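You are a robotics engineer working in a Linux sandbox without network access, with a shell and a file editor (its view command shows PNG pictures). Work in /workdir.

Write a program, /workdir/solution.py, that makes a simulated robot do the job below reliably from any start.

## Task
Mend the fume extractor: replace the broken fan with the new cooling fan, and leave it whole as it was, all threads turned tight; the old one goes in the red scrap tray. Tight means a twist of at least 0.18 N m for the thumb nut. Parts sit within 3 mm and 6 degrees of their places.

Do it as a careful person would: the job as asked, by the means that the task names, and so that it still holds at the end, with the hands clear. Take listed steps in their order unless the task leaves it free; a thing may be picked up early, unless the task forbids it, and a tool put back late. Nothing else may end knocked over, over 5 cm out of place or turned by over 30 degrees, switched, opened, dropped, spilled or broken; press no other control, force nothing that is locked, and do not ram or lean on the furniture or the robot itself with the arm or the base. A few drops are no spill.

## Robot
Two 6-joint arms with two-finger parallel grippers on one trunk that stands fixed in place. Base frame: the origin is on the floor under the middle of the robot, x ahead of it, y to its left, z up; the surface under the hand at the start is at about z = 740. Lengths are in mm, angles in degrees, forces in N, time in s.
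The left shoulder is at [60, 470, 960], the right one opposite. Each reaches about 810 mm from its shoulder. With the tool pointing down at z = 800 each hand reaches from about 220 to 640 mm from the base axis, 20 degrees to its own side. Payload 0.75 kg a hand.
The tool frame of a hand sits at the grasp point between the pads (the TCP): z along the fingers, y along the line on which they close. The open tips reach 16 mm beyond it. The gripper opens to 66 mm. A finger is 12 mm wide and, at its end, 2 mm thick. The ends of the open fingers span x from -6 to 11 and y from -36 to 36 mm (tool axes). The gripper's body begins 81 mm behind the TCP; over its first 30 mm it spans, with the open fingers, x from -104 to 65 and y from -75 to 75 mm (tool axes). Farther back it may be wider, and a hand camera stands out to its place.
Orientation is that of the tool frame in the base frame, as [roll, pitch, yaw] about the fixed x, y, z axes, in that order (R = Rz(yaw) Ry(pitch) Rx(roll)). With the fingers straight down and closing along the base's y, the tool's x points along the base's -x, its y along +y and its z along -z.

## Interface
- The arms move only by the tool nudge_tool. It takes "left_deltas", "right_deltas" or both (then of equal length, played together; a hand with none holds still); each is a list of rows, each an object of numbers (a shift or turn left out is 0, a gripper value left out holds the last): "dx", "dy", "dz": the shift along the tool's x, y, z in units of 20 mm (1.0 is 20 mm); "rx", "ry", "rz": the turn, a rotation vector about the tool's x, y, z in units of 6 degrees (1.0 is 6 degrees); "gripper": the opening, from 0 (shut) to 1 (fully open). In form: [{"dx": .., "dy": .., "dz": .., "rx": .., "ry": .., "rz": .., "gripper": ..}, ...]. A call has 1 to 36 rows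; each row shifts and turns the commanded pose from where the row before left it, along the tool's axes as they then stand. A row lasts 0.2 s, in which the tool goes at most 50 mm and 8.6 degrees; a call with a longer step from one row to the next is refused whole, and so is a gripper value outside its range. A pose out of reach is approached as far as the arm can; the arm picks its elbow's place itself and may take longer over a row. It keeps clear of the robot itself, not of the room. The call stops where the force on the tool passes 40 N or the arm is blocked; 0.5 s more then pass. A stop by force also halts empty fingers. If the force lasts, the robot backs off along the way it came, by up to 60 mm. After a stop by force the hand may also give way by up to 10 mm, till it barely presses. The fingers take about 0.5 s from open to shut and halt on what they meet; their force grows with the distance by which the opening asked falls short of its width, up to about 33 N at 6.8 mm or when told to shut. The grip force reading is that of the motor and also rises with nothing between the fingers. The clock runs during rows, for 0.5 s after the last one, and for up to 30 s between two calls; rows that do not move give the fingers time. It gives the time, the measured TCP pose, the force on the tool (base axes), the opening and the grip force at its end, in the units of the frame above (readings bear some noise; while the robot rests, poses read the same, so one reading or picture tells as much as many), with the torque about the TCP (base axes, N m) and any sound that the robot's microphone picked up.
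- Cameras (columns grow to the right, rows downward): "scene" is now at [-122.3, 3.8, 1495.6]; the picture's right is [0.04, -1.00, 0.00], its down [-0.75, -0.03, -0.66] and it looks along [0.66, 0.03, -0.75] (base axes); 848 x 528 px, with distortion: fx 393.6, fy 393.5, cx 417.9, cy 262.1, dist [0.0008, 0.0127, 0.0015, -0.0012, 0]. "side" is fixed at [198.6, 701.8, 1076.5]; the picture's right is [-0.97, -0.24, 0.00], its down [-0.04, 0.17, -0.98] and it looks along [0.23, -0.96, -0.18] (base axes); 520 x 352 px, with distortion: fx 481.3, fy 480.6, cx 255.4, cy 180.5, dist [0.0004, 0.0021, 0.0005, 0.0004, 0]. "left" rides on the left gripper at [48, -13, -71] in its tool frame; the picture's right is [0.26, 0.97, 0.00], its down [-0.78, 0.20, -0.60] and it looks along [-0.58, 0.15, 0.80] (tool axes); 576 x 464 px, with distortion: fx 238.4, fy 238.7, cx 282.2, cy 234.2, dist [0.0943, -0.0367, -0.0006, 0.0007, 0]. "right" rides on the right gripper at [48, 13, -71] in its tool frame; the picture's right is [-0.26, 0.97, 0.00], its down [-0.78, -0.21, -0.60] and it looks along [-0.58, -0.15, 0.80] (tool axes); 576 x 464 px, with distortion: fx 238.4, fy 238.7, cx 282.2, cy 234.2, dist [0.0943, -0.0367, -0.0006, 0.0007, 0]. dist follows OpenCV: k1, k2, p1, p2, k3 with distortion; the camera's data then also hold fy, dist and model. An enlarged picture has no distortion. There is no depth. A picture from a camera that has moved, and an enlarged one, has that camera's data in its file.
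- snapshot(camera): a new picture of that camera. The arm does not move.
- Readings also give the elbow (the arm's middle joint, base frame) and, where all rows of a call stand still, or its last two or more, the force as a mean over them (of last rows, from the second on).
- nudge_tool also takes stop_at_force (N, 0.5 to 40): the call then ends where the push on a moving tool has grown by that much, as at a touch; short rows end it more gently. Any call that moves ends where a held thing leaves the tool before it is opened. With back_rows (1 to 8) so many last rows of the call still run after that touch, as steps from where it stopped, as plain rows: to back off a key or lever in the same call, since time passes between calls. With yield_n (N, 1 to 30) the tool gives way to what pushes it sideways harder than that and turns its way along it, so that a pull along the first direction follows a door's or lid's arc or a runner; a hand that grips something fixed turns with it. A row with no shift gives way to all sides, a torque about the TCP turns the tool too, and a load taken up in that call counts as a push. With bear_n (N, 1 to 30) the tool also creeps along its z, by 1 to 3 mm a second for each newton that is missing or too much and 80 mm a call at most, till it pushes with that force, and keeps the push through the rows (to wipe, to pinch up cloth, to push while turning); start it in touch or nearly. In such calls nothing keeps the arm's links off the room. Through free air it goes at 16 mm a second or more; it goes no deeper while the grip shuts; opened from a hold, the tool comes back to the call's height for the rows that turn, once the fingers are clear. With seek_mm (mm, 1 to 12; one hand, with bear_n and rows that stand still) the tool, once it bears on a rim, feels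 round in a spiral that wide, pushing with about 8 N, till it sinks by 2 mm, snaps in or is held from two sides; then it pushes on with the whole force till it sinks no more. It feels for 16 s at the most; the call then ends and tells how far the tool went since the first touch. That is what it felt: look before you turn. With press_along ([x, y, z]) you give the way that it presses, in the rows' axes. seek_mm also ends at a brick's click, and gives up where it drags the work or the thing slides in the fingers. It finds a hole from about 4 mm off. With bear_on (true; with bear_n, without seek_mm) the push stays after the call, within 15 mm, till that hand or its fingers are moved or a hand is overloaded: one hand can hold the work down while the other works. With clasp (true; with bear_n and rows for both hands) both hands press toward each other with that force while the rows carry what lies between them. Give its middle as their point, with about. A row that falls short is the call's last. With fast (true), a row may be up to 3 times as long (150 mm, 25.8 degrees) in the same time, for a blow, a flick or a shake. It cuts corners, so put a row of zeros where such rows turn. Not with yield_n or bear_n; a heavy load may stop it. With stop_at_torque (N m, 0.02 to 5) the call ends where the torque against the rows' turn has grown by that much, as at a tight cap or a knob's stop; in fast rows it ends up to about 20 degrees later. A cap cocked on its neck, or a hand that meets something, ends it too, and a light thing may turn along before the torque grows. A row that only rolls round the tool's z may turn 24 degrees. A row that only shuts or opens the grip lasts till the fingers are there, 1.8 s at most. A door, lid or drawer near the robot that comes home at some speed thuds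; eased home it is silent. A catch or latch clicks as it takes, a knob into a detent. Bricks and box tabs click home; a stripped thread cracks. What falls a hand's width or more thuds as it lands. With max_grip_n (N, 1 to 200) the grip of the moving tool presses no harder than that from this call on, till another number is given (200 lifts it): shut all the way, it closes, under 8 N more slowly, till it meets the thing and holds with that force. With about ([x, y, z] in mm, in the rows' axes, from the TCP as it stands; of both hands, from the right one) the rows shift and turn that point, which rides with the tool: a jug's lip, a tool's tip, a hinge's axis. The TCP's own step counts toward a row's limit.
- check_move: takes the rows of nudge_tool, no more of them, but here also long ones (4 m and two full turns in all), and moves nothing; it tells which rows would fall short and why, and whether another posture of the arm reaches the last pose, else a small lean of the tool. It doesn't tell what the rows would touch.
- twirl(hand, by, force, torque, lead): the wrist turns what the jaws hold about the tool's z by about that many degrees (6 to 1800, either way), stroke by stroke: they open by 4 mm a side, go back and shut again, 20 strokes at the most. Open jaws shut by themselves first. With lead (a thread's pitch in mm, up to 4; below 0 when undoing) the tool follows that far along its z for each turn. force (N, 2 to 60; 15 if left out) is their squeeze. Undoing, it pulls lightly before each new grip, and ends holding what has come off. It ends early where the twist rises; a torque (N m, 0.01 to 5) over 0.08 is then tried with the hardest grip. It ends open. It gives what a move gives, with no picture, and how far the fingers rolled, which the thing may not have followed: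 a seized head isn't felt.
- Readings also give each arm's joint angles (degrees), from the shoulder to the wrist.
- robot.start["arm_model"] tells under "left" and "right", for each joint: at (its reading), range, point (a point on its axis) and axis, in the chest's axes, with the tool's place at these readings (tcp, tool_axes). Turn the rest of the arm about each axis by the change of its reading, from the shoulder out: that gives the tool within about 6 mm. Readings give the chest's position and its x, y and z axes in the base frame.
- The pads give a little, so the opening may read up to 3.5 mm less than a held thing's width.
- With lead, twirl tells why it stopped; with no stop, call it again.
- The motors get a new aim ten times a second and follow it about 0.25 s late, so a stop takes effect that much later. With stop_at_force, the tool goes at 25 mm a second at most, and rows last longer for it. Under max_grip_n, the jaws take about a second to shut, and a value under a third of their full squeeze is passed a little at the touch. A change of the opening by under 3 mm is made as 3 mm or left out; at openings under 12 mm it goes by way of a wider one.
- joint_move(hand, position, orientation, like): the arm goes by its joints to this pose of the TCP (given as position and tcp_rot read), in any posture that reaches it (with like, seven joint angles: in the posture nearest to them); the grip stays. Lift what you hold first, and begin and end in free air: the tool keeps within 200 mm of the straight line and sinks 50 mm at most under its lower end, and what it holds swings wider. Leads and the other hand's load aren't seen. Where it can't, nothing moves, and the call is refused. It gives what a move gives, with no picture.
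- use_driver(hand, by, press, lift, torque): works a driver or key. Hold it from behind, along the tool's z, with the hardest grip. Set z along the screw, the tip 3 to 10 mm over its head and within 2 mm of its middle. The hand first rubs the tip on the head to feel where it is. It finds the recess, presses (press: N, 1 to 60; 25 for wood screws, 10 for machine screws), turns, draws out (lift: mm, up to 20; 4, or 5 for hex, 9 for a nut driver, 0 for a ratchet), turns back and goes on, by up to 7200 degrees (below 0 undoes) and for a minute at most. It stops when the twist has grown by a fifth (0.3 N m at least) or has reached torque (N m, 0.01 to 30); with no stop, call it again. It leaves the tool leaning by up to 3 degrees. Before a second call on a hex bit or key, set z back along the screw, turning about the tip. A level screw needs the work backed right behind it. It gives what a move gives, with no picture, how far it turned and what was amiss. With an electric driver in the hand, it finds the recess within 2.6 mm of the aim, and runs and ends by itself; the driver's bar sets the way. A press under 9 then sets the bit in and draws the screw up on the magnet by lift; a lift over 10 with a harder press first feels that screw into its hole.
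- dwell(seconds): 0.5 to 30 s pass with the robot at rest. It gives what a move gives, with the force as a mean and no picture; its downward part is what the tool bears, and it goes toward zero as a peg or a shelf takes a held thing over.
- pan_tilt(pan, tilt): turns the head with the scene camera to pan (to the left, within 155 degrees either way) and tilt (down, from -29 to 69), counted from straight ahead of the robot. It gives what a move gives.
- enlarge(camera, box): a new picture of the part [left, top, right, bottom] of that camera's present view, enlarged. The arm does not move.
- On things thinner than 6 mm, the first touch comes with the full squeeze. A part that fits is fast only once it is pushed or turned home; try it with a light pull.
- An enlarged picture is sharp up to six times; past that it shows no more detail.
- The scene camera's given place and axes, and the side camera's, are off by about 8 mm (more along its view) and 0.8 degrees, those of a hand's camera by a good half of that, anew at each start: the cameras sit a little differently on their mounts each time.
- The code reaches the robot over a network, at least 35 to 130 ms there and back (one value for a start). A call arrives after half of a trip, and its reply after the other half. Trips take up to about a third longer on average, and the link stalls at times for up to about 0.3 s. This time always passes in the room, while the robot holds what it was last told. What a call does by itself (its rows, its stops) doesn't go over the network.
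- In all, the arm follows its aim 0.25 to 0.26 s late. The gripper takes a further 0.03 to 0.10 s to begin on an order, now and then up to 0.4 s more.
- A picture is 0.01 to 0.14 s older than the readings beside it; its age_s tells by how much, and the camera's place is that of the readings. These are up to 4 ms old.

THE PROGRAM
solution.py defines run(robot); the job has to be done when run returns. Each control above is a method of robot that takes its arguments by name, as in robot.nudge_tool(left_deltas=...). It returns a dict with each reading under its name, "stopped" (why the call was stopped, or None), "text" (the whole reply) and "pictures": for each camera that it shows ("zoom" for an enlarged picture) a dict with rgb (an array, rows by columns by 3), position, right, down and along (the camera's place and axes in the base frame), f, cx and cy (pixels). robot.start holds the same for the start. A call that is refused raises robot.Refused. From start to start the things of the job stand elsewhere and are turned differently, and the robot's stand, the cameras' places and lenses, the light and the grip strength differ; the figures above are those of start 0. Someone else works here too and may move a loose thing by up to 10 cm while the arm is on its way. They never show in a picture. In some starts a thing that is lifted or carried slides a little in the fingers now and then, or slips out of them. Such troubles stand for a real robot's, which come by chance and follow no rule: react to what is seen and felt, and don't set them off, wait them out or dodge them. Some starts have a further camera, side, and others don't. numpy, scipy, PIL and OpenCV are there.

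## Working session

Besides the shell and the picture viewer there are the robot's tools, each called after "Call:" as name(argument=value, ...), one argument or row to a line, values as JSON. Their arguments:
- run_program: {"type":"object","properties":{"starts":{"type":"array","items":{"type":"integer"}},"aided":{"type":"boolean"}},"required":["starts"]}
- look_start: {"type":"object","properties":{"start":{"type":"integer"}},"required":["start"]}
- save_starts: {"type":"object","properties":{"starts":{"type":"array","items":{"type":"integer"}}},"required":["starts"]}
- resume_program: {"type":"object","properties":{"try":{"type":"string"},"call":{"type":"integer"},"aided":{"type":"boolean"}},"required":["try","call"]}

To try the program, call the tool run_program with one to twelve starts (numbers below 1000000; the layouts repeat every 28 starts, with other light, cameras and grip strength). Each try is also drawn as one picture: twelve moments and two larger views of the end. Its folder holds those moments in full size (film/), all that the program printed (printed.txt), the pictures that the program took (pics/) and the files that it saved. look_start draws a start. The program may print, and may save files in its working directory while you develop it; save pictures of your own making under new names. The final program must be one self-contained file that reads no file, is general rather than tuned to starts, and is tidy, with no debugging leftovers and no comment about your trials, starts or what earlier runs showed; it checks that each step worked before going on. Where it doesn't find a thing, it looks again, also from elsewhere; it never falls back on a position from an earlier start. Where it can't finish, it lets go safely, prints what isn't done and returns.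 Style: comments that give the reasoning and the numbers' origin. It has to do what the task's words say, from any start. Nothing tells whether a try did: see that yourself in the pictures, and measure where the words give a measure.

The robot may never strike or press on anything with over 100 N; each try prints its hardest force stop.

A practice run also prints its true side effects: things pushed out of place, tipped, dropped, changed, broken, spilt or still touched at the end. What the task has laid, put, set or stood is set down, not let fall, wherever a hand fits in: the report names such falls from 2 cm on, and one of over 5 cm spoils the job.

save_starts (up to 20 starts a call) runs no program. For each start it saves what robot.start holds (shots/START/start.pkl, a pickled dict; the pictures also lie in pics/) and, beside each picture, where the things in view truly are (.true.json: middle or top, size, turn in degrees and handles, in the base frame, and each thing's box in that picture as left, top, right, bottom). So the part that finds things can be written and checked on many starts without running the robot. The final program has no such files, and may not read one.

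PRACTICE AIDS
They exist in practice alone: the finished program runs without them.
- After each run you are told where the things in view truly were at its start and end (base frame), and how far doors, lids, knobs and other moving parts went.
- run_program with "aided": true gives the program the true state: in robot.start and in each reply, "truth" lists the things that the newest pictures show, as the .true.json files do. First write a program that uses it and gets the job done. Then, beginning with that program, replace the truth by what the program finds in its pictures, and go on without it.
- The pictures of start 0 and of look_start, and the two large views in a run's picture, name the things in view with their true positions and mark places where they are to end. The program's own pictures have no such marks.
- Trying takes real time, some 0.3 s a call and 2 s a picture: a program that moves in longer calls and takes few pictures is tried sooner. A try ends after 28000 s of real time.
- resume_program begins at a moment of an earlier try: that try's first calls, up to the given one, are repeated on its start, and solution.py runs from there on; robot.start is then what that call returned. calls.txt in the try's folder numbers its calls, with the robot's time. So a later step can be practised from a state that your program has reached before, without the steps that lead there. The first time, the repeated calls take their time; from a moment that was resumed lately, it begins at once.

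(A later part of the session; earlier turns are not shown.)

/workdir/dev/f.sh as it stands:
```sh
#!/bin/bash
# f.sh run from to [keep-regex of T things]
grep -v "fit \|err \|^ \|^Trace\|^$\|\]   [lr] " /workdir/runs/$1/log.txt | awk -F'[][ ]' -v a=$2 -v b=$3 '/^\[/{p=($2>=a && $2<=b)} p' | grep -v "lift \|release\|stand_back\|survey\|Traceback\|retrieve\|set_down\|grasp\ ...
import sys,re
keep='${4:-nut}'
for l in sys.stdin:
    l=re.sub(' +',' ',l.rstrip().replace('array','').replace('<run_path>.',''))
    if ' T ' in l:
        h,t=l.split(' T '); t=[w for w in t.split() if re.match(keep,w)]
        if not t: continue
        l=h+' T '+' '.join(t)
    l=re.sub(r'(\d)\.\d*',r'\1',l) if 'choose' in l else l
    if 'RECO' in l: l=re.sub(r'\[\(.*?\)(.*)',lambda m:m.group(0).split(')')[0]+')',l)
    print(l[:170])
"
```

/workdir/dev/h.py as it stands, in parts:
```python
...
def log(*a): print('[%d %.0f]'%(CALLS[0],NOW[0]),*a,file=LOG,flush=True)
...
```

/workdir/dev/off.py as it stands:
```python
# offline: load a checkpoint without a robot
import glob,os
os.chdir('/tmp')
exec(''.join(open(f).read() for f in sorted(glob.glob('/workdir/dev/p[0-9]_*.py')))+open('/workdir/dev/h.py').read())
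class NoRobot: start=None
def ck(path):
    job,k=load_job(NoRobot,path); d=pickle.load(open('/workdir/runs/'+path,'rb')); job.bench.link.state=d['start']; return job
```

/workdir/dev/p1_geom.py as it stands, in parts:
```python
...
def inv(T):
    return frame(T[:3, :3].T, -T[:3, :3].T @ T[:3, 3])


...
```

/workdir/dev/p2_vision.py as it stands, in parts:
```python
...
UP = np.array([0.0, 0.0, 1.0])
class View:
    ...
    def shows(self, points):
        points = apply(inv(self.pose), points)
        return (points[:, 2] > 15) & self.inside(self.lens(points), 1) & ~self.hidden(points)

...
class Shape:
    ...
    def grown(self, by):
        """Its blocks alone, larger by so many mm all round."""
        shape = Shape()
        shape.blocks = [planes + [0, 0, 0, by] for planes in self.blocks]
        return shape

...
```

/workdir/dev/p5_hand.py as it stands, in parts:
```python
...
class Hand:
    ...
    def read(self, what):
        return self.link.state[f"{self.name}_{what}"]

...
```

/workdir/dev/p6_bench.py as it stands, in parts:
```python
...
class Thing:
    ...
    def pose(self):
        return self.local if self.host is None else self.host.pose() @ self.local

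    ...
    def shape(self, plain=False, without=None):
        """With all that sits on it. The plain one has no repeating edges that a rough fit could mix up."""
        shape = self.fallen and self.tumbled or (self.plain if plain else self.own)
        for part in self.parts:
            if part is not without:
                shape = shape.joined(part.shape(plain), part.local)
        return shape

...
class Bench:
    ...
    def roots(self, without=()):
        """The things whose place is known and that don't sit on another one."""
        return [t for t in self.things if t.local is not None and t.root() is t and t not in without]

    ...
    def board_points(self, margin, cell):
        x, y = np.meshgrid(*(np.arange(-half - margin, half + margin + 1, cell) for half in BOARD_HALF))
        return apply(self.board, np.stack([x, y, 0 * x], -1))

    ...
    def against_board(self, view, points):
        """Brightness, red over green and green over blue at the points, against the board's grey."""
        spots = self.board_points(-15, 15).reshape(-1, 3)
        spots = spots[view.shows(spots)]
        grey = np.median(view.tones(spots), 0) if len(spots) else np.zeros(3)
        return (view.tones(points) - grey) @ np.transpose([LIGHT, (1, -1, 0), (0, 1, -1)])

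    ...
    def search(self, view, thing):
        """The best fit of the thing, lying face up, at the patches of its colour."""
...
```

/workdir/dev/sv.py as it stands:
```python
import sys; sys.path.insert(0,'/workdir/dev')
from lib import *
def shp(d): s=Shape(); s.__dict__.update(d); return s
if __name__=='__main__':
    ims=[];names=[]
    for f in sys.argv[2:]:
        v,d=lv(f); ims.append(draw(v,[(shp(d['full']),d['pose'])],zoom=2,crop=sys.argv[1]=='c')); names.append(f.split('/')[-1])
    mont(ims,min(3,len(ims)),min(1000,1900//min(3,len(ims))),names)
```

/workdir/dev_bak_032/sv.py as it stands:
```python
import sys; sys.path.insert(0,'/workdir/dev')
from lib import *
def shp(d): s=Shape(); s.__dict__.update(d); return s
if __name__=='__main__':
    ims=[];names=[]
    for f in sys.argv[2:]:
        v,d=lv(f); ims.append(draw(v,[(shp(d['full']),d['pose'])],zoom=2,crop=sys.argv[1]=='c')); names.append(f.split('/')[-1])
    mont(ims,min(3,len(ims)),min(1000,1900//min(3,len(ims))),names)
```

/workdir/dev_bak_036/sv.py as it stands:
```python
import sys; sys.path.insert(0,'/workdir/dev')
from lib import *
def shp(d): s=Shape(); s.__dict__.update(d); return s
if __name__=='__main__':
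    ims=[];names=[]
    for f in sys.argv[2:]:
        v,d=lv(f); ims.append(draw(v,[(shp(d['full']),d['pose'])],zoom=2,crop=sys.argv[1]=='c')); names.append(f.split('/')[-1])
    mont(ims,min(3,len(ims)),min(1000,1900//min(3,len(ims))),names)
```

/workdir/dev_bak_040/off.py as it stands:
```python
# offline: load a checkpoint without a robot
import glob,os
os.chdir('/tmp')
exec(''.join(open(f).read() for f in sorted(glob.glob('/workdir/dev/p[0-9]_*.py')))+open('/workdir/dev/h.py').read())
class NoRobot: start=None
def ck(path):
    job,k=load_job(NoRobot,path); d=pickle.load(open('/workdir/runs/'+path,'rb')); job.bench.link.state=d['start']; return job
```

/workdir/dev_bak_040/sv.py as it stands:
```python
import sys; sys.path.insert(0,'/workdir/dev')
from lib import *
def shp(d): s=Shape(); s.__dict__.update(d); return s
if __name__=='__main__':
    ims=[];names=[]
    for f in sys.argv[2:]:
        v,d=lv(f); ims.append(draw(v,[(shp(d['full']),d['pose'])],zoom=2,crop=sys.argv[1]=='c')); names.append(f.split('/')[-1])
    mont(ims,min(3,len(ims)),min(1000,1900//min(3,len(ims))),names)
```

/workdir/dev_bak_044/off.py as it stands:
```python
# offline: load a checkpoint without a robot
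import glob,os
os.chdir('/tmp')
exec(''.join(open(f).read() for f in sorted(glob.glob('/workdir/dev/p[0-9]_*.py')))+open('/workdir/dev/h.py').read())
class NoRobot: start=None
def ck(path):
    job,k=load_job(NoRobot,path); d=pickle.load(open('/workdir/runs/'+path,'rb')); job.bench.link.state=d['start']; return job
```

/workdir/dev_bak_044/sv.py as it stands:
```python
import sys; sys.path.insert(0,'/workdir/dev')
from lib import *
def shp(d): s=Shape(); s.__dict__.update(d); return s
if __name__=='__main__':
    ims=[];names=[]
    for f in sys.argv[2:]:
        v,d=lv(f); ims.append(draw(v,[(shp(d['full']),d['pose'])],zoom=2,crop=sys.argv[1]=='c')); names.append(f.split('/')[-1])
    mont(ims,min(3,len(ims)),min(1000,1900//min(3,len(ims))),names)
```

```bash
cd /workdir/dev; ./f.sh 048_start6 172 200 broken | head -20; ./f.sh 048_start9 141 215 'grille|filter|shroud' | grep -v load | head -30; R=../runs/048_start6; python3 sv.py n $(ls $R/r*.pkl | sed -n '3p;4p;5p;6p;8p;9p')
```

```text
[172 366] load [ 1. -0.1 19.4] tilt 0
[172 366] T broken[377,-17,816]/-63/0
[172 366] SABOTAGE broken fan travel
Trouble: sabotage
[179 379] T broken[517,-314,762]/-154/180
[181 379] RECO broken fan [ 521.6 -304.2 762. ] False [(73, 0.48, 52, 867)
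[182 379] RECO broken fan [ 445.7 -336.4 762. ] False [(69, 0.71, 99, 897)
[183 379] RECO broken fan [ 509.7 -264.9 733.9] False [(78, 0.52, 50, 862)
[187 403] RECO broken fan [ 521.5 -296.2 762. ] False [(69, 0.75, 81, 876)
[188 403] RECO broken fan [ 489.7 -332.3 762. ] False [(73, 0.81, 87, 878)
[189 403] RECO broken fan [ 509.7 -264.9 733.9] False [(75, 0.49, 52, 884)
[193 426] RECO broken fan [ 521.6 -304.2 762. ] False [(74, 0.46, 35, 754)
[194 426] RECO broken fan [ 533.7 -340.2 762. ] False [(69, 0.45, 1, 799)
[195 426] RECO broken fan [ 509.7 -264.9 733.9] False [(91, 0.57, 58, 885)
[141 303] SABOTAGE cover travel
Trouble: sabotage
[147 315] T shroud[458,-108,760]/-90/0 filter[456,-108,778]/-90/0 grille[455,-108,790]/-90/0
[149 315] RECO grille [504.8 -90.7 755. ] [480.9 -98. 809.6 -87.8 4.2] [(374, 1.0, 4, 804)
[149 315] choose grille ('right', 'lean 0', [([481, -97, 804, -87]), ([ 370 , -207, 748 , 89])])
[160 339] T filter[460,-107,778]/-90/0 grille[461,-104,859]/-89/0
Trouble: the right hand was stopped: stopped in row 7 (right hand): the force on the tool passed its limit at 41 N (the readings are from after the stop); the commanded p
[167 366] choose grille ('right', 'lean 0', [([ 329, -307, 748 , 179])])
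[178 380] T grille[305,-318,753]/176/0
[178 380] RECO grille [ 347.4 -305.7 755. ] [ 341.9 -315.8 765.5 -1.6 6.1] [(340, 1.0, 6, 760)
[178 380] choose grille ('right', 'lean -8', [([ 342, -315, 760, 178]), ([ 329, -307, 748 , 179])])
[189 406] T grille[308,-315,821]/176/1
[199 418] T grille[298,-312,753]/176/0
[199 418] RECO grille [ 355.4 -309.7 755. ] [ 345.8 -313.6 770.2 -2.4 7. ] [(341, 1.0, 7, 765)
[199 418] choose grille ('right', 'lean -8', [([ 346, -313, 765, 177]), ([ 329, -307, 748 , 179])])
[209 442] T grille[299,-310,820]/176/1
Trouble: the right hand was stopped: stopped in row 6 (right hand): the force on the tool passed its limit at 40 N (the readings are from after the stop); the commanded p
```

View /workdir/pics/a.png

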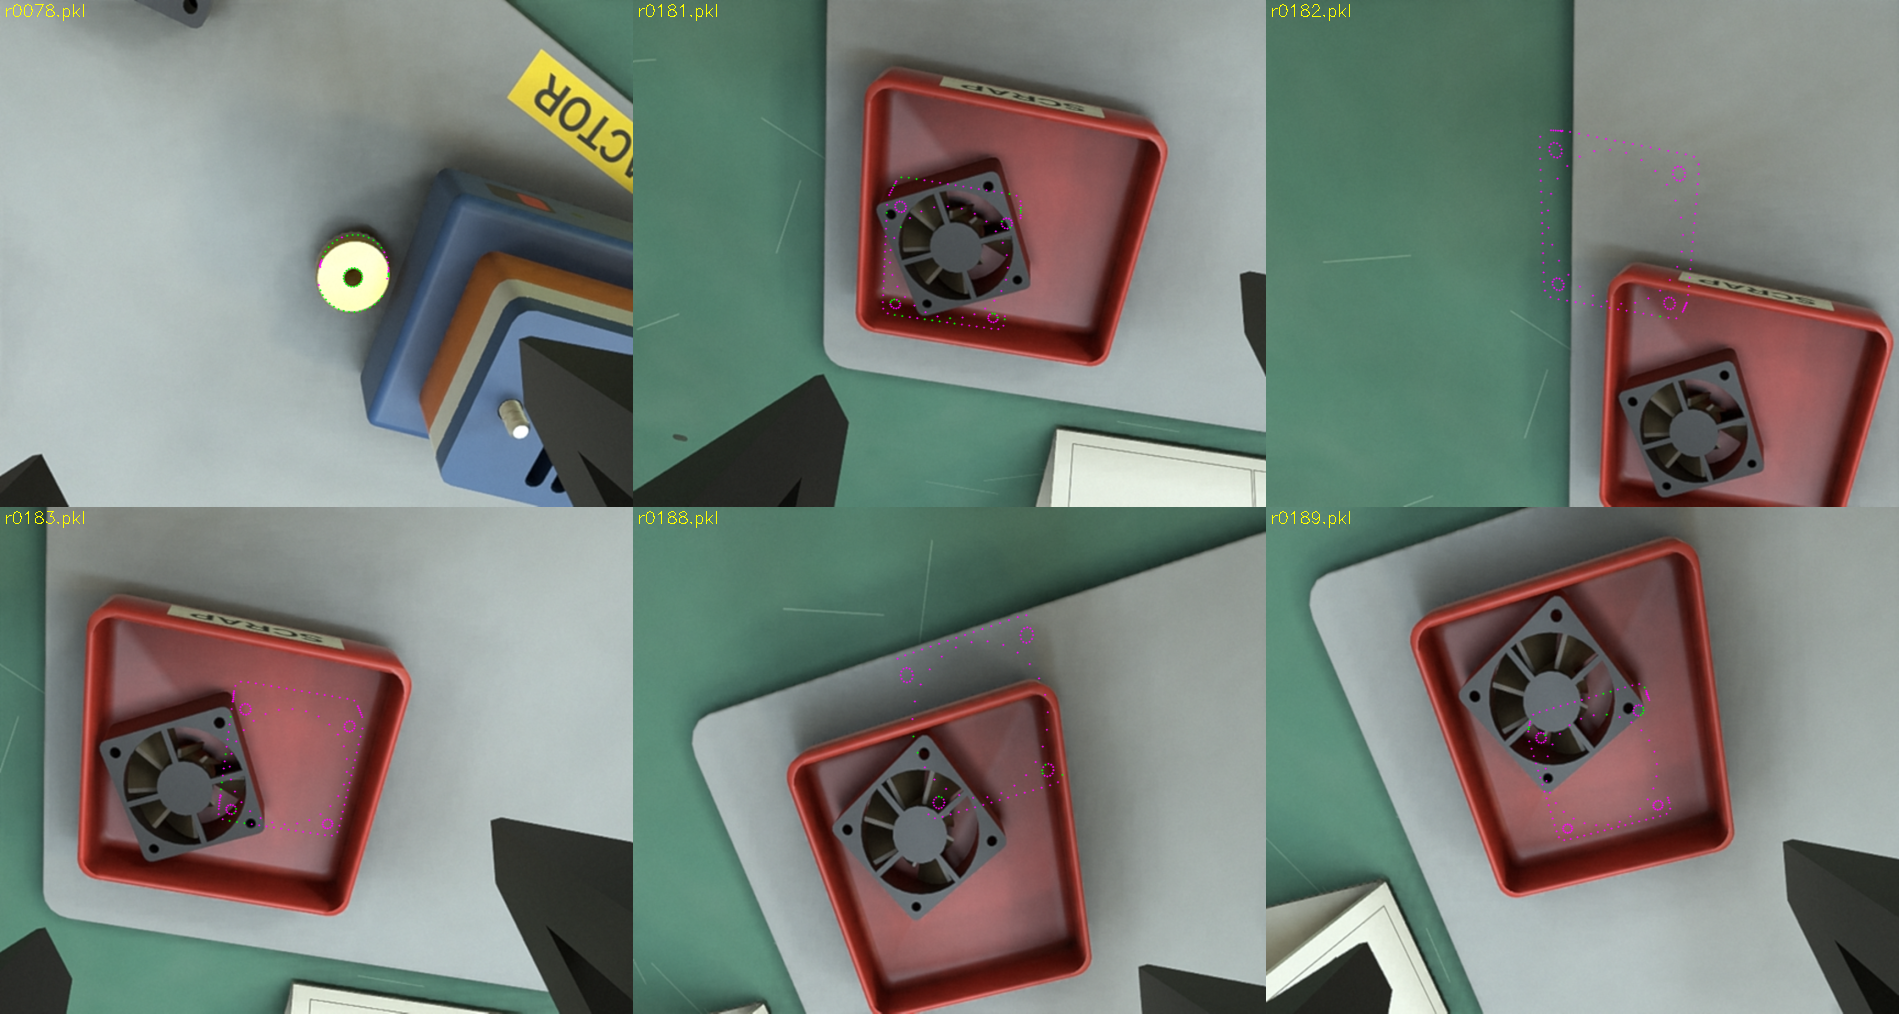

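```bash
cd /workdir/runs; grep -v "^ \|^Trace\|^$" 048_start9/log.txt | awk -F'[][ ]' '$2>=136 && $2<=165' | sed 's/  */ /g' | grep -v "fit survey\|fit search" | cut -c1-150
```

```text
[136 292] fit look extractor 0.97 366 [-0.1 0.3 -0.1 -0.1 0. -0.1]
[136 292] err right [-0.4 0.3 -0.4 -0.8 1.8 -2.6] [15. 0.7 0.6]
[136 292] fit measure cover 0.97 331 [ 0. -0.2 -0. -0.3 -0. -0. ]
[137 294] r 10 [321.3 -17.9 809.8] F [1.2 1.3 2.6] Tz 0.02 gap 66.0 
[138 296] r 2 [0] [321.2 -18.1 809.5] F [1.6 2.9 0.2] Tz -0.01 gap 56.8 
[138 296] lift right
[139 300] r 18 [320.7 -18.5 876.3] F [ 0.6 0.8 -5.9] Tz -0.05 gap 56.8 
[140 300] fit find_load cover 0.98 325 [-0.1 -0. 0. -0.1 -0. 0.1]
[140 300] load [ 1.8 0.1 21.5] tilt 0
[140 300] T shroud[323,-28,866]/-108/0 filter[323,-28,885]/-108/0 grille[323,-27,896]/-108/0
[140 300] set_down right
[141 303] r 11 [ 456.3 -101. 898.3] F [-7.4 -7.9 -2.5] Tz 0.07 gap 56.8 
[141 303] SABOTAGE cover travel
[142 306] r 8 [66, 0] [ 454.3 -101.6 851.5] F [-2.2 -2.3 0.5] Tz 0.02 gap 0.0 ['heard: thud']
[143 306] Traceback (most recent call last):
[143 306] stand_back
[144 308] r 2 [38] [ 454.3 -101.5 855.7] F [-6.1 -4.5 -1.6] Tz -0.02 gap 38.0 
[145 312] r 17 [ 299.9 -414.4 980. ] F [5.4 0.7 0.3] Tz 0.02 gap 38.0 
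[145 312] retrieve grille
[146 315] r 12 [66] [ 423.4 -130.9 960.7] F [-7.1 -5.2 -1. ] Tz -0.02 gap 66.0 
[147 315] fit look extractor 0.59 113 [ -6.5 8.2 -10.4 11.8 0.5 -0.1]
[147 315] err right [ 0.4 -1.6 -0.6 -3.7 0.2 -4.2] [ 5.8 7.4 -1.9]
[147 315] T fan[331,-3,798]/-108/0 shroud[458,-108,760]/-90/0 filter[456,-108,778]/-90/0 grille[455,-108,790]/-90/0 broken[315,-51,798]/-108/0
[149 315] RECO grille [504.8 -90.7 755. ] [480.9 -98. 809.6 -87.8 4.2] [(374, 1.0, 4, 804), (373, 1.0, 4, 804), (373, 1.0, 4, 804)]
[149 315] choose grille ('right', 'lean 0', [array([481.3, -97.9, 804.6, -87.8]), array([ 370. , -207.8, 748. , 89.6])])
[149 315] grasp right grille
[150 326] r 8 [66] [ 459.9 -100.1 882.4] F [-7.2 -6.2 0.3] Tz -0.01 gap 66.0 
[151 328] r 3 [ 460. -100.1 859.1] F [0.7 2. 3.8] Tz 0.02 gap 66.0 
[152 328] fit look grille 1.00 354 [-0.7 -6.1 -2.5 0.7 -0.4 0.4]
[152 328] err right [ 0.3 -1.8 -0.7 -4.1 -0.1 -4.2] [ 6.2 7.5 -2. ]
[153 329] r 6 [ 456.9 -101.6 821.6] F [2.5 0.9 2. ] Tz 0.0 gap 66.0 
[154 329] fit look grille 1.00 353 [-1.7 -2.7 0.3 0. 0.1 0.3]
[154 329] err right [ 0.1 -1.8 -0.8 -4.3 -0.2 -4. ] [ 6.4 7.3 -2.4]
[155 330] r 2 [454. -99.4 821.6] F [ 8.4 6.8 -2.2] Tz -0.02 gap 66.0 
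[156 332] r 5 [ 454.2 -101.6 801.1] F [-3.5 -2.5 0.9] Tz -0.02 gap 66.0 
[157 333] r 2 [456.7 -99.2 805.3] F [ 1.6 1.3 -3.2] Tz 0.02 gap 66.0 
[158 335] r 2 [0] [456.8 -99. 805.8] F [ 0.5 0.7 -0.4] Tz 0.0 gap 56.8 
[158 335] lift right
[159 339] r 18 [458.5 -96. 874.3] F [ 0.8 2.2 -4.4] Tz 0.0 gap 56.8 
[160 339] fit find_load grille 0.89 298 [-0.7 2.1 0.5 0.1 0. 0.4]
[160 339] load [ 2.7 -0.1 20.6] tilt 0
[160 339] T filter[460,-107,778]/-90/0 grille[461,-104,859]/-89/0
[160 339] set_down right
[161 345] r 29 [ 351.3 -212. 886.9] F [ 5.4 5.2 -2.4] Tz 0.03 gap 56.8 
[162 348] r 9 [ 349.1 -217.3 783.3] F [1.6 0.3 6.9] Tz 0.06 gap 56.8 
[163 349] r 4 [ 349.1 -217.9 769.6] F [-3.6 -3.5 16.6] Tz 0.06 gap 56.8 
[164 351] r 7 [ 349.6 -217.4 766.5] F [-1.8 -1.8 1.8] Tz 0.01 gap 57.3 ['stopped in row 7 (right hand): the force on the tool passed its limit at 41 N
[165 352] Traceback (most recent call last):
[165 352] stand_back
[165 352] lift right
```

```bash
cd /workdir/dev; cat > t30.py <<'EOF'
import re,glob,numpy as np,collections
D=collections.defaultdict(list)
for f in glob.glob('/workdir/runs/04[01]_start*/log.txt')+glob.glob('/workdir/runs/04[78]_start*/log.txt'):
    step=0; sab=False
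    for l in open(f):
        m=re.search(r'STEP (\d+)',l)
        if m: step=int(m[1]); sab=False
        if 'SABOTAGE' in l or 'Traceback' in l: sab=True
        m=re.match(r'\[(\d+).*fit look (\D+) ([\d.]+) (\d+) \[(.*)\]',l)
        if m and step>0: D[m[2],sab].append((float(m[3]),int(m[4]),*np.array(m[5].split(),float),f.split('/')[-2],m[1]))
for k,v in sorted(D.items()):
    a=np.array([x[:8] for x in v],float); ok=a[:,0]>0.55; t=np.hypot(a[:,5],a[:,6])
    print(k,len(a),'share hist',np.histogram(a[:,0],[0,.45,.55,.6,.65,.7,.75,.8,1.1])[0],'tilt ok q',np.quantile(t[ok],[.5,.99,1]).round(1) if ok.any() else '', 'count q',np.quantile(a[ok,1],[0,.01,.5]) if ok.any() else '')
print([ (x[0],x[1],round(np.hypot(x[5],x[6]),1),x[8],x[9]) for x in D['extractor',False] if 0.55<x[0]<0.7])
print([ (x[0],x[1],round(np.hypot(x[5],x[6]),1)) for x in D['extractor',True] if 0.55<x[0]<0.75])
EOF
python3 t30.py | sed 's/np.float64//g'
```

```text
('broken fan', False) 15 share hist [ 0  0  0  0  0  0  0 15] tilt ok q [0.4 1.3 1.4] count q [129.  130.4 167. ]
('broken fan', True) 28 share hist [ 0  0  0  0  0  0  2 26] tilt ok q [0.3 1.5 1.6] count q [ 95.    95.81 152.  ]
('cover', False) 96 share hist [ 0  0  0  0  0  0  0 96] tilt ok q [ 0.2  5.9 18.1] count q [321.  324.8 345. ]
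('cover', True) 11 share hist [0 3 0 0 0 0 0 8] tilt ok q [0.2 4.7 5.1] count q [332.   332.28 346.  ]
('extractor', False) 2330 share hist [   1    0    0    0    3   22   55 2249] tilt ok q [0.2 1.7 4.1] count q [ 39.   98.2 293. ]
('extractor', True) 561 share hist [120  18  24  45  50  50  41 213] tilt ok q [ 0.5 11.7 15.2] count q [ 11.    15.21 197.  ]
('filter', True) 11 share hist [1 0 0 0 0 0 1 9] tilt ok q [ 0.4 11.1 12.1] count q [124.   125.62 165.5 ]
('grille', True) 32 share hist [ 6  1  1  0  1  1  0 22] tilt ok q [0.4 2.  2.1] count q [195.  204.6 329. ]
('new fan', False) 94 share hist [ 0  0  0  0  0  0  7 87] tilt ok q [0.3 2.1 3.9] count q [129. 129. 166.]
('new fan', True) 14 share hist [ 0  0  0  0  1  0  3 10] tilt ok q [0.4 1.2 1.2] count q [ 70.   72.6 134.5]
('scrap tray', False) 52 share hist [ 0  0  0  0  2  7 21 22] tilt ok q [0.7 5.  6.1] count q [ 22.    25.06 102.  ]
('scrap tray', True) 14 share hist [0 0 0 0 0 2 3 9] tilt ok q [0.7 6.3 6.7] count q [ 24.    24.52 109.  ]
('shroud', True) 4 share hist [0 0 0 0 0 0 0 4] tilt ok q [0.4 1.5 1.5] count q [168.   168.09 173.5 ]
('thumb nut', False) 155 share hist [  2   0   0   0   0   0   2 151] tilt ok q [0.4 3.  8.4] count q [50.   52.04 60.  ]
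('thumb nut', True) 186 share hist [  5   1   0   3   8   3   9 157] tilt ok q [ 2.7 21.4 21.7] count q [19. 20. 58.]
[(0.69, 300, (0.6), '041_start36', '477'), (0.65, 299, (0.4), '041_start36', '503'), (0.66, 304, (0.2), '041_start36', '522')]
[(0.58, 11, (1.6)), (0.69, 155, (7.0)), (0.59, 129, (5.8)), (0.58, 124, (7.1)), (0.59, 84, (5.3)), (0.64, 113, (5.5)), (0.67, 151, (5.6)), (0.59, 129, (5.9)), (0.68, 63, (12.5)), (0.67, 149, (15.2)), (0.59, 132, (4.4)), (0.72, 83, (10.1)), (0.62, 101, (2.3)), (0.72, 38, (3.0)), (0.64, 142, (5.0)), (0.61, 132, (7.6)), (0.59, 125, (5.2)), (0.67, 71, (12.7)), (0.57, 97, (7.2)), (0.6, 51, (4.7)), (0.72, 38, (2.8)), (0.64, 152, (4.4)), (0.62, 106, (9.6)), (0.61, 59, (6.9)), (0.7, 99, (6.5)), (0.69, 152, (5.4)), (0.61, 107, (7.0)), (0.62, 67, (3.8)), (0.65, 108, (1.7)), (0.7, 55, (0.9)), (0.7, 86, (0.9)), (0.68, 91, (0.3)), (0.74, 195, (0.6)), (0.73, 187, (0.9)), (0.74, 196, (0.3)), (0.69, 163, (2.0)), (0.73, 164, (1.1)), (0.72, 180, (0.2)), (0.73, 185, (0.5)), (0.71, 166, (2.4)), (0.74, 166, (1.3)), (0.69, 173, (2.0)), (0.73, 190, (0.2)), (0.74, 199, (0.4)), (0.74, 199, (0.2)), (0.66, 278, (0.4)), (0.73, 139, (0.8)), (0.7, 389, (0.6)), (0.68, 93, (0.5)), (0.7, 389, (0.3)), (0.58, 340, (0.5)), (0.71, 413, (1.3)), (0.69, 305, (0.9)), (0.6, 333, (0.9)), (0.65, 174, (0.3)), (0.63, 326, (0.4)), (0.59, 341, (0.9)), (0.64, 371, (0.2)), (0.7, 320, (0.4)), (0.6, 335, (0.9)), (0.64, 181, (0.1)), (0.6, 309, (0.7)), (0.59, 346, (1.9)), (0.73, 424, (0.3)), (0.7, 319, (0.4)), (0.59, 331, (0.7)), (0.65, 179, (0.4)), (0.62, 323, (0.5)), (0.66, 41, (8.1)), (0.58, 343, (0.4)), (0.74, 428, (0.7)), (0.7, 315, (0.4)), (0.58, 318, (1.1)), (0.65, 178, (0.2)), (0.6, 310, (0.5)), (0.73, 43, (10.4)), (0.57, 335, (0.7)), (0.74, 430, (0.7)), (0.69, 322, (0.4)), (0.59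, 323, (1.0)), (0.66, 188, (0.2)), (0.6, 309, (0.4)), (0.7, 42, (8.3)), (0.58, 339, (0.5)), (0.73, 423, (0.8)), (0.7, 314, (0.4)), (0.73, 54, (6.1)), (0.59, 330, (0.9)), (0.65, 192, (0.4)), (0.61, 314, (0.5)), (0.68, 38, (9.5)), (0.56, 266, (0.6)), (0.62, 31, (3.9)), (0.69, 201, (0.1)), (0.66, 38, (3.4)), (0.67, 247, (0.7)), (0.7, 298, (0.2)), (0.74, 37, (1.1)), (0.68, 249, (0.2)), (0.7, 277, (0.6)), (0.72, 274, (0.6)), (0.67, 247, (0.6)), (0.6, 31, (0.8)), (0.7, 267, (0.6)), (0.67, 247, (0.8)), (0.66, 35, (5.5)), (0.7, 281, (0.3)), (0.67, 247, (0.5)), (0.6, 31, (1.7)), (0.68, 258, (0.2)), (0.7, 270, (0.4)), (0.59, 113, (11.8)), (0.73, 146, (3.2)), (0.65, 242, (0.4)), (0.58, 205, (0.4)), (0.7, 279, (0.3)), (0.73, 247, (0.3)), (0.61, 163, (0.6)), (0.68, 232, (0.4)), (0.65, 267, (0.5)), (0.67, 437, (0.3)), (0.68, 284, (0.7)), (0.67, 281, (0.6)), (0.72, 51, (0.9)), (0.73, 244, (0.4)), (0.67, 188, (0.4)), (0.64, 264, (0.6)), (0.67, 268, (0.3)), (0.63, 255, (0.3)), (0.56, 14, (5.5)), (0.65, 276, (1.4)), (0.66, 263, (0.4)), (0.64, 259, (0.4)), (0.65, 258, (0.6)), (0.61, 169, (0.1)), (0.59, 101, (1.3)), (0.62, 260, (0.5)), (0.66, 263, (0.4)), (0.64, 257, (0.3)), (0.63, 238, (0.7)), (0.67, 293, (0.5)), (0.72, 230, (0.2)), (0.64, 260, (0.7)), (0.67, 268, (0.0)), (0.65, 261, (0.3)), (0.64, 16, (0.1)), (0.63, 245, (0.5)), (0.61, 171, (0.3)), (0.63, 102, (1.2)), (0.62, 218, (0.7)), (0.69, 302, (0.7)), (0.71, 228, (0.2)), (0.63, 268, (0.6)), (0.68, 271, (0.1)), (0.65, 264, (0.3)), (0.62, 15, (0.8)), (0.63, 251, (0.4)), (0.6, 170, (0.1)), (0.63, 102, (1.5)), (0.73, 261, (0.4)), (0.63, 268, (0.6)), (0.66, 266, (0.5)), (0.64, 261, (0.2)), (0.7, 16, (1.8)), (0.64, 240, (0.8)), (0.67, 296, (0.6)), (0.72, 248, (0.2)), (0.74, 143, (0.8))]
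```

```bash
cd /workdir/dev; cp -r /workdir/dev /workdir/dev_bak_048; cat ed.py; cat p1_*.py | sed -n 1,86p; cat > t31.py <<'EOF'
# clutter on bare boards: range of colours against the board
exec(open('/workdir/dev/off.py').read())
import re
for run in sorted(glob.glob('/workdir/runs/048_start*')+glob.glob('/workdir/runs/041_start*')):
    try: job=ck(run.split('/')[-1]+'/ck1.pk')
    except Exception as e: print(run,e); continue
    b=job.bench; v=b.overview; v.hiders=[]
    P=b.board_points(-15,8).reshape(-1,3)+12*UP
    v.hiders=[(t.shape().grown(6),inv(v.pose)@t.pose()) for t in b.roots()]
    P=P[v.shows(P)]; c=b.against_board(v,P)
    print(run[-10:],len(P),np.quantile(c,[0.002,0.02,0.98,0.998],axis=0).T.round(2).tolist())
EOF
python3 t31.py
```

```text
def sub(f,a,b):
    f='/workdir/dev/'+f; s=open(f).read(); assert s.count(a)==1,(f,s.count(a),a); open(f,'w').write(s.replace(a,b))
def cut(f,a,b,new):
    f='/workdir/dev/'+f; s=open(f).read(); i=s.index(a); j=s.index(b,i) if b else len(s); open(f,'w').write(s[:i]+new+s[j:])
import contextlib
import itertools

import cv2
import numpy as np
from scipy.spatial import ConvexHull
from scipy.spatial.transform import Rotation

# ----------------------------------------------------------------------------------------------
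# Frames. A pose is a 4 x 4 matrix; lengths are in mm, angles in degrees unless a name says "rad".
# ----------------------------------------------------------------------------------------------


def frame(rot=None, pos=(0, 0, 0)):
    T = np.eye(4)
    if rot is not None:
        T[:3, :3] = rot
    T[:3, 3] = pos
    return T


def shift(x=0.0, y=0.0, z=0.0):
    return frame(pos=(x, y, z))


def turn(axes, angles):
    return frame(Rotation.from_euler(axes, angles, degrees=True).as_matrix())


def upright(pos, yaw):
    return shift(*pos) @ turn("z", yaw)


def inv(T):
    return frame(T[:3, :3].T, -T[:3, :3].T @ T[:3, 3])


def apply(T, points):
    return np.asarray(points, float) @ T[:3, :3].T + T[:3, 3]


def levelled(T, z):
    return upright((T[0, 3], T[1, 3], z), yaw_of(T))


def between(A, B, share):
    return frame((A @ untwist(share * twist(inv(A) @ B)))[:3, :3], A[:3, 3] + share * (B[:3, 3] - A[:3, 3]))


def twist(T):
    """A small pose as six numbers: its shift, then its rotation vector in radians."""
    return np.r_[T[:3, 3], Rotation.from_matrix(T[:3, :3]).as_rotvec()]


def untwist(v):
    return frame(Rotation.from_rotvec(v[3:]).as_matrix(), v[:3])


def yaw_of(T):
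    return float(np.degrees(np.arctan2(T[1, 0], T[0, 0])))


def tilt_of(T):
    """Angle between the pose's z axis and the vertical, whichever way it points."""
    return float(np.degrees(np.arccos(min(1.0, abs(T[2, 2])))))


def angle_of(T):
    return float(np.degrees(np.linalg.norm(twist(T)[3:])))


def near(A, B, distance, angle):
    return norm(A[:3, 3] - B[:3, 3]) < distance and angle_of(inv(A) @ B) < angle


def wrap(angle, period=360.0):
    return (angle + period / 2) % period - period / 2


def norm(v):
    return float(np.linalg.norm(v))


def unit(v):
    v = np.asarray(v, float)
    return v / np.maximum(np.linalg.norm(v, axis=-1, keepdims=True), 1e-9)
41_start14 2095 [[-0.74, -0.62, 0.09, 0.12], [-0.05, -0.03, 0.89, 1.0], [-0.05, -0.04, 0.11, 0.54]]
41_start18 1909 [[-0.77, -0.58, 0.04, 0.06], [-0.02, -0.01, 0.83, 0.98], [-0.02, -0.01, 0.09, 0.29]]
41_start19 1983 [[-0.76, -0.58, 0.06, 0.07], [-0.02, -0.01, 0.79, 0.93], [-0.03, -0.01, 0.09, 0.11]]
41_start31 1980 [[-0.81, -0.57, 0.06, 0.08], [-0.01, -0.01, 0.77, 0.92], [-0.02, -0.01, 0.09, 0.42]]
41_start32 1931 [[-0.87, -0.56, 0.07, 0.08], [-0.01, -0.01, 0.8, 0.86], [-0.02, -0.01, 0.08, 0.41]]
41_start33 1942 [[-0.59, -0.46, 0.07, 0.09], [-0.02, -0.01, 0.76, 0.86], [-0.04, -0.03, 0.05, 0.32]]
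41_start35 1945 [[-0.73, -0.46, 0.08, 0.09], [-0.02, -0.01, 0.75, 0.86], [-0.03, -0.02, 0.05, 0.37]]
41_start36 2012 [[-0.75, -0.5, 0.06, 0.08], [-0.03, -0.01, 0.78, 0.88], [-0.04, -0.02, 0.05, 0.15]]
41_start37 1956 [[-0.77, -0.58, 0.05, 0.06], [-0.02, -0.01, 0.75, 0.88], [-0.03, -0.02, 0.04, 0.42]]
41_start38 2080 [[-0.79, -0.57, 0.08, 0.09], [-0.02, -0.02, 0.79, 0.88], [-0.03, -0.02, 0.08, 0.23]]
41_start42 2091 [[-0.76, -0.61, 0.06, 0.07], [-0.04, -0.01, 0.88, 0.99], [-0.02, -0.01, 0.1, 0.53]]
41_start70 2096 [[-0.75, -0.61, 0.06, 0.08], [-0.04, -0.01, 0.88, 0.99], [-0.02, -0.01, 0.11, 0.57]]
048_start0 1984 [[-0.66, -0.54, 0.06, 0.07], [-0.02, -0.01, 0.77, 0.88], [-0.03, -0.02, 0.06, 0.41]]
048_start1 1966 [[-1.34, -0.66, 0.08, 0.1], [-0.01, -0.01, 0.75, 1.14], [-0.02, -0.01, 0.06, 0.24]]
48_start10 2083 [[-0.71, -0.56, 0.05, 0.07], [-0.01, -0.01, 0.77, 0.84], [-0.01, -0.01, 0.08, 0.41]]
48_start11 2013 [[-0.65, -0.47, 0.08, 0.09], [-0.02, -0.01, 0.69, 0.81], [-0.03, -0.02, 0.02, 0.31]]
048_start2 2035 [[-0.93, -0.58, 0.05, 0.06], [-0.02, -0.01, 0.78, 0.98], [-0.03, -0.01, 0.07, 0.38]]
048_start3 1984 [[-0.76, -0.6, 0.06, 0.08], [-0.02, -0.01, 0.79, 0.95], [-0.03, -0.02, 0.08, 0.46]]
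048_start4 1919 [[-0.99, -0.55, 0.08, 0.09], [-0.01, -0.01, 0.79, 0.85], [-0.02, -0.01, 0.06, 0.08]]
048_start5 1945 [[-0.76, -0.52, 0.07, 0.08], [-0.02, -0.01, 0.72, 0.85], [-0.03, -0.01, 0.06, 0.42]]
048_start6 1925 [[-0.95, -0.59, 0.06, 0.07], [-0.03, -0.02, 0.76, 0.87], [-0.03, -0.02, 0.05, 0.41]]
048_start7 1945 [[-1.01, -0.6, 0.09, 0.1], [-0.02, -0.01, 0.77, 0.89], [-0.04, -0.02, 0.06, 0.46]]
048_start8 2038 [[-1.01, -0.56, 0.07, 0.08], [-0.02, -0.01, 0.77, 0.89], [-0.04, -0.02, 0.06, 0.43]]
048_start9 1910 [[-0.77, -0.5, 0.06, 0.07], [-0.02, -0.01, 0.76, 0.88], [-0.02, -0.02, 0.05, 0.1]]
```

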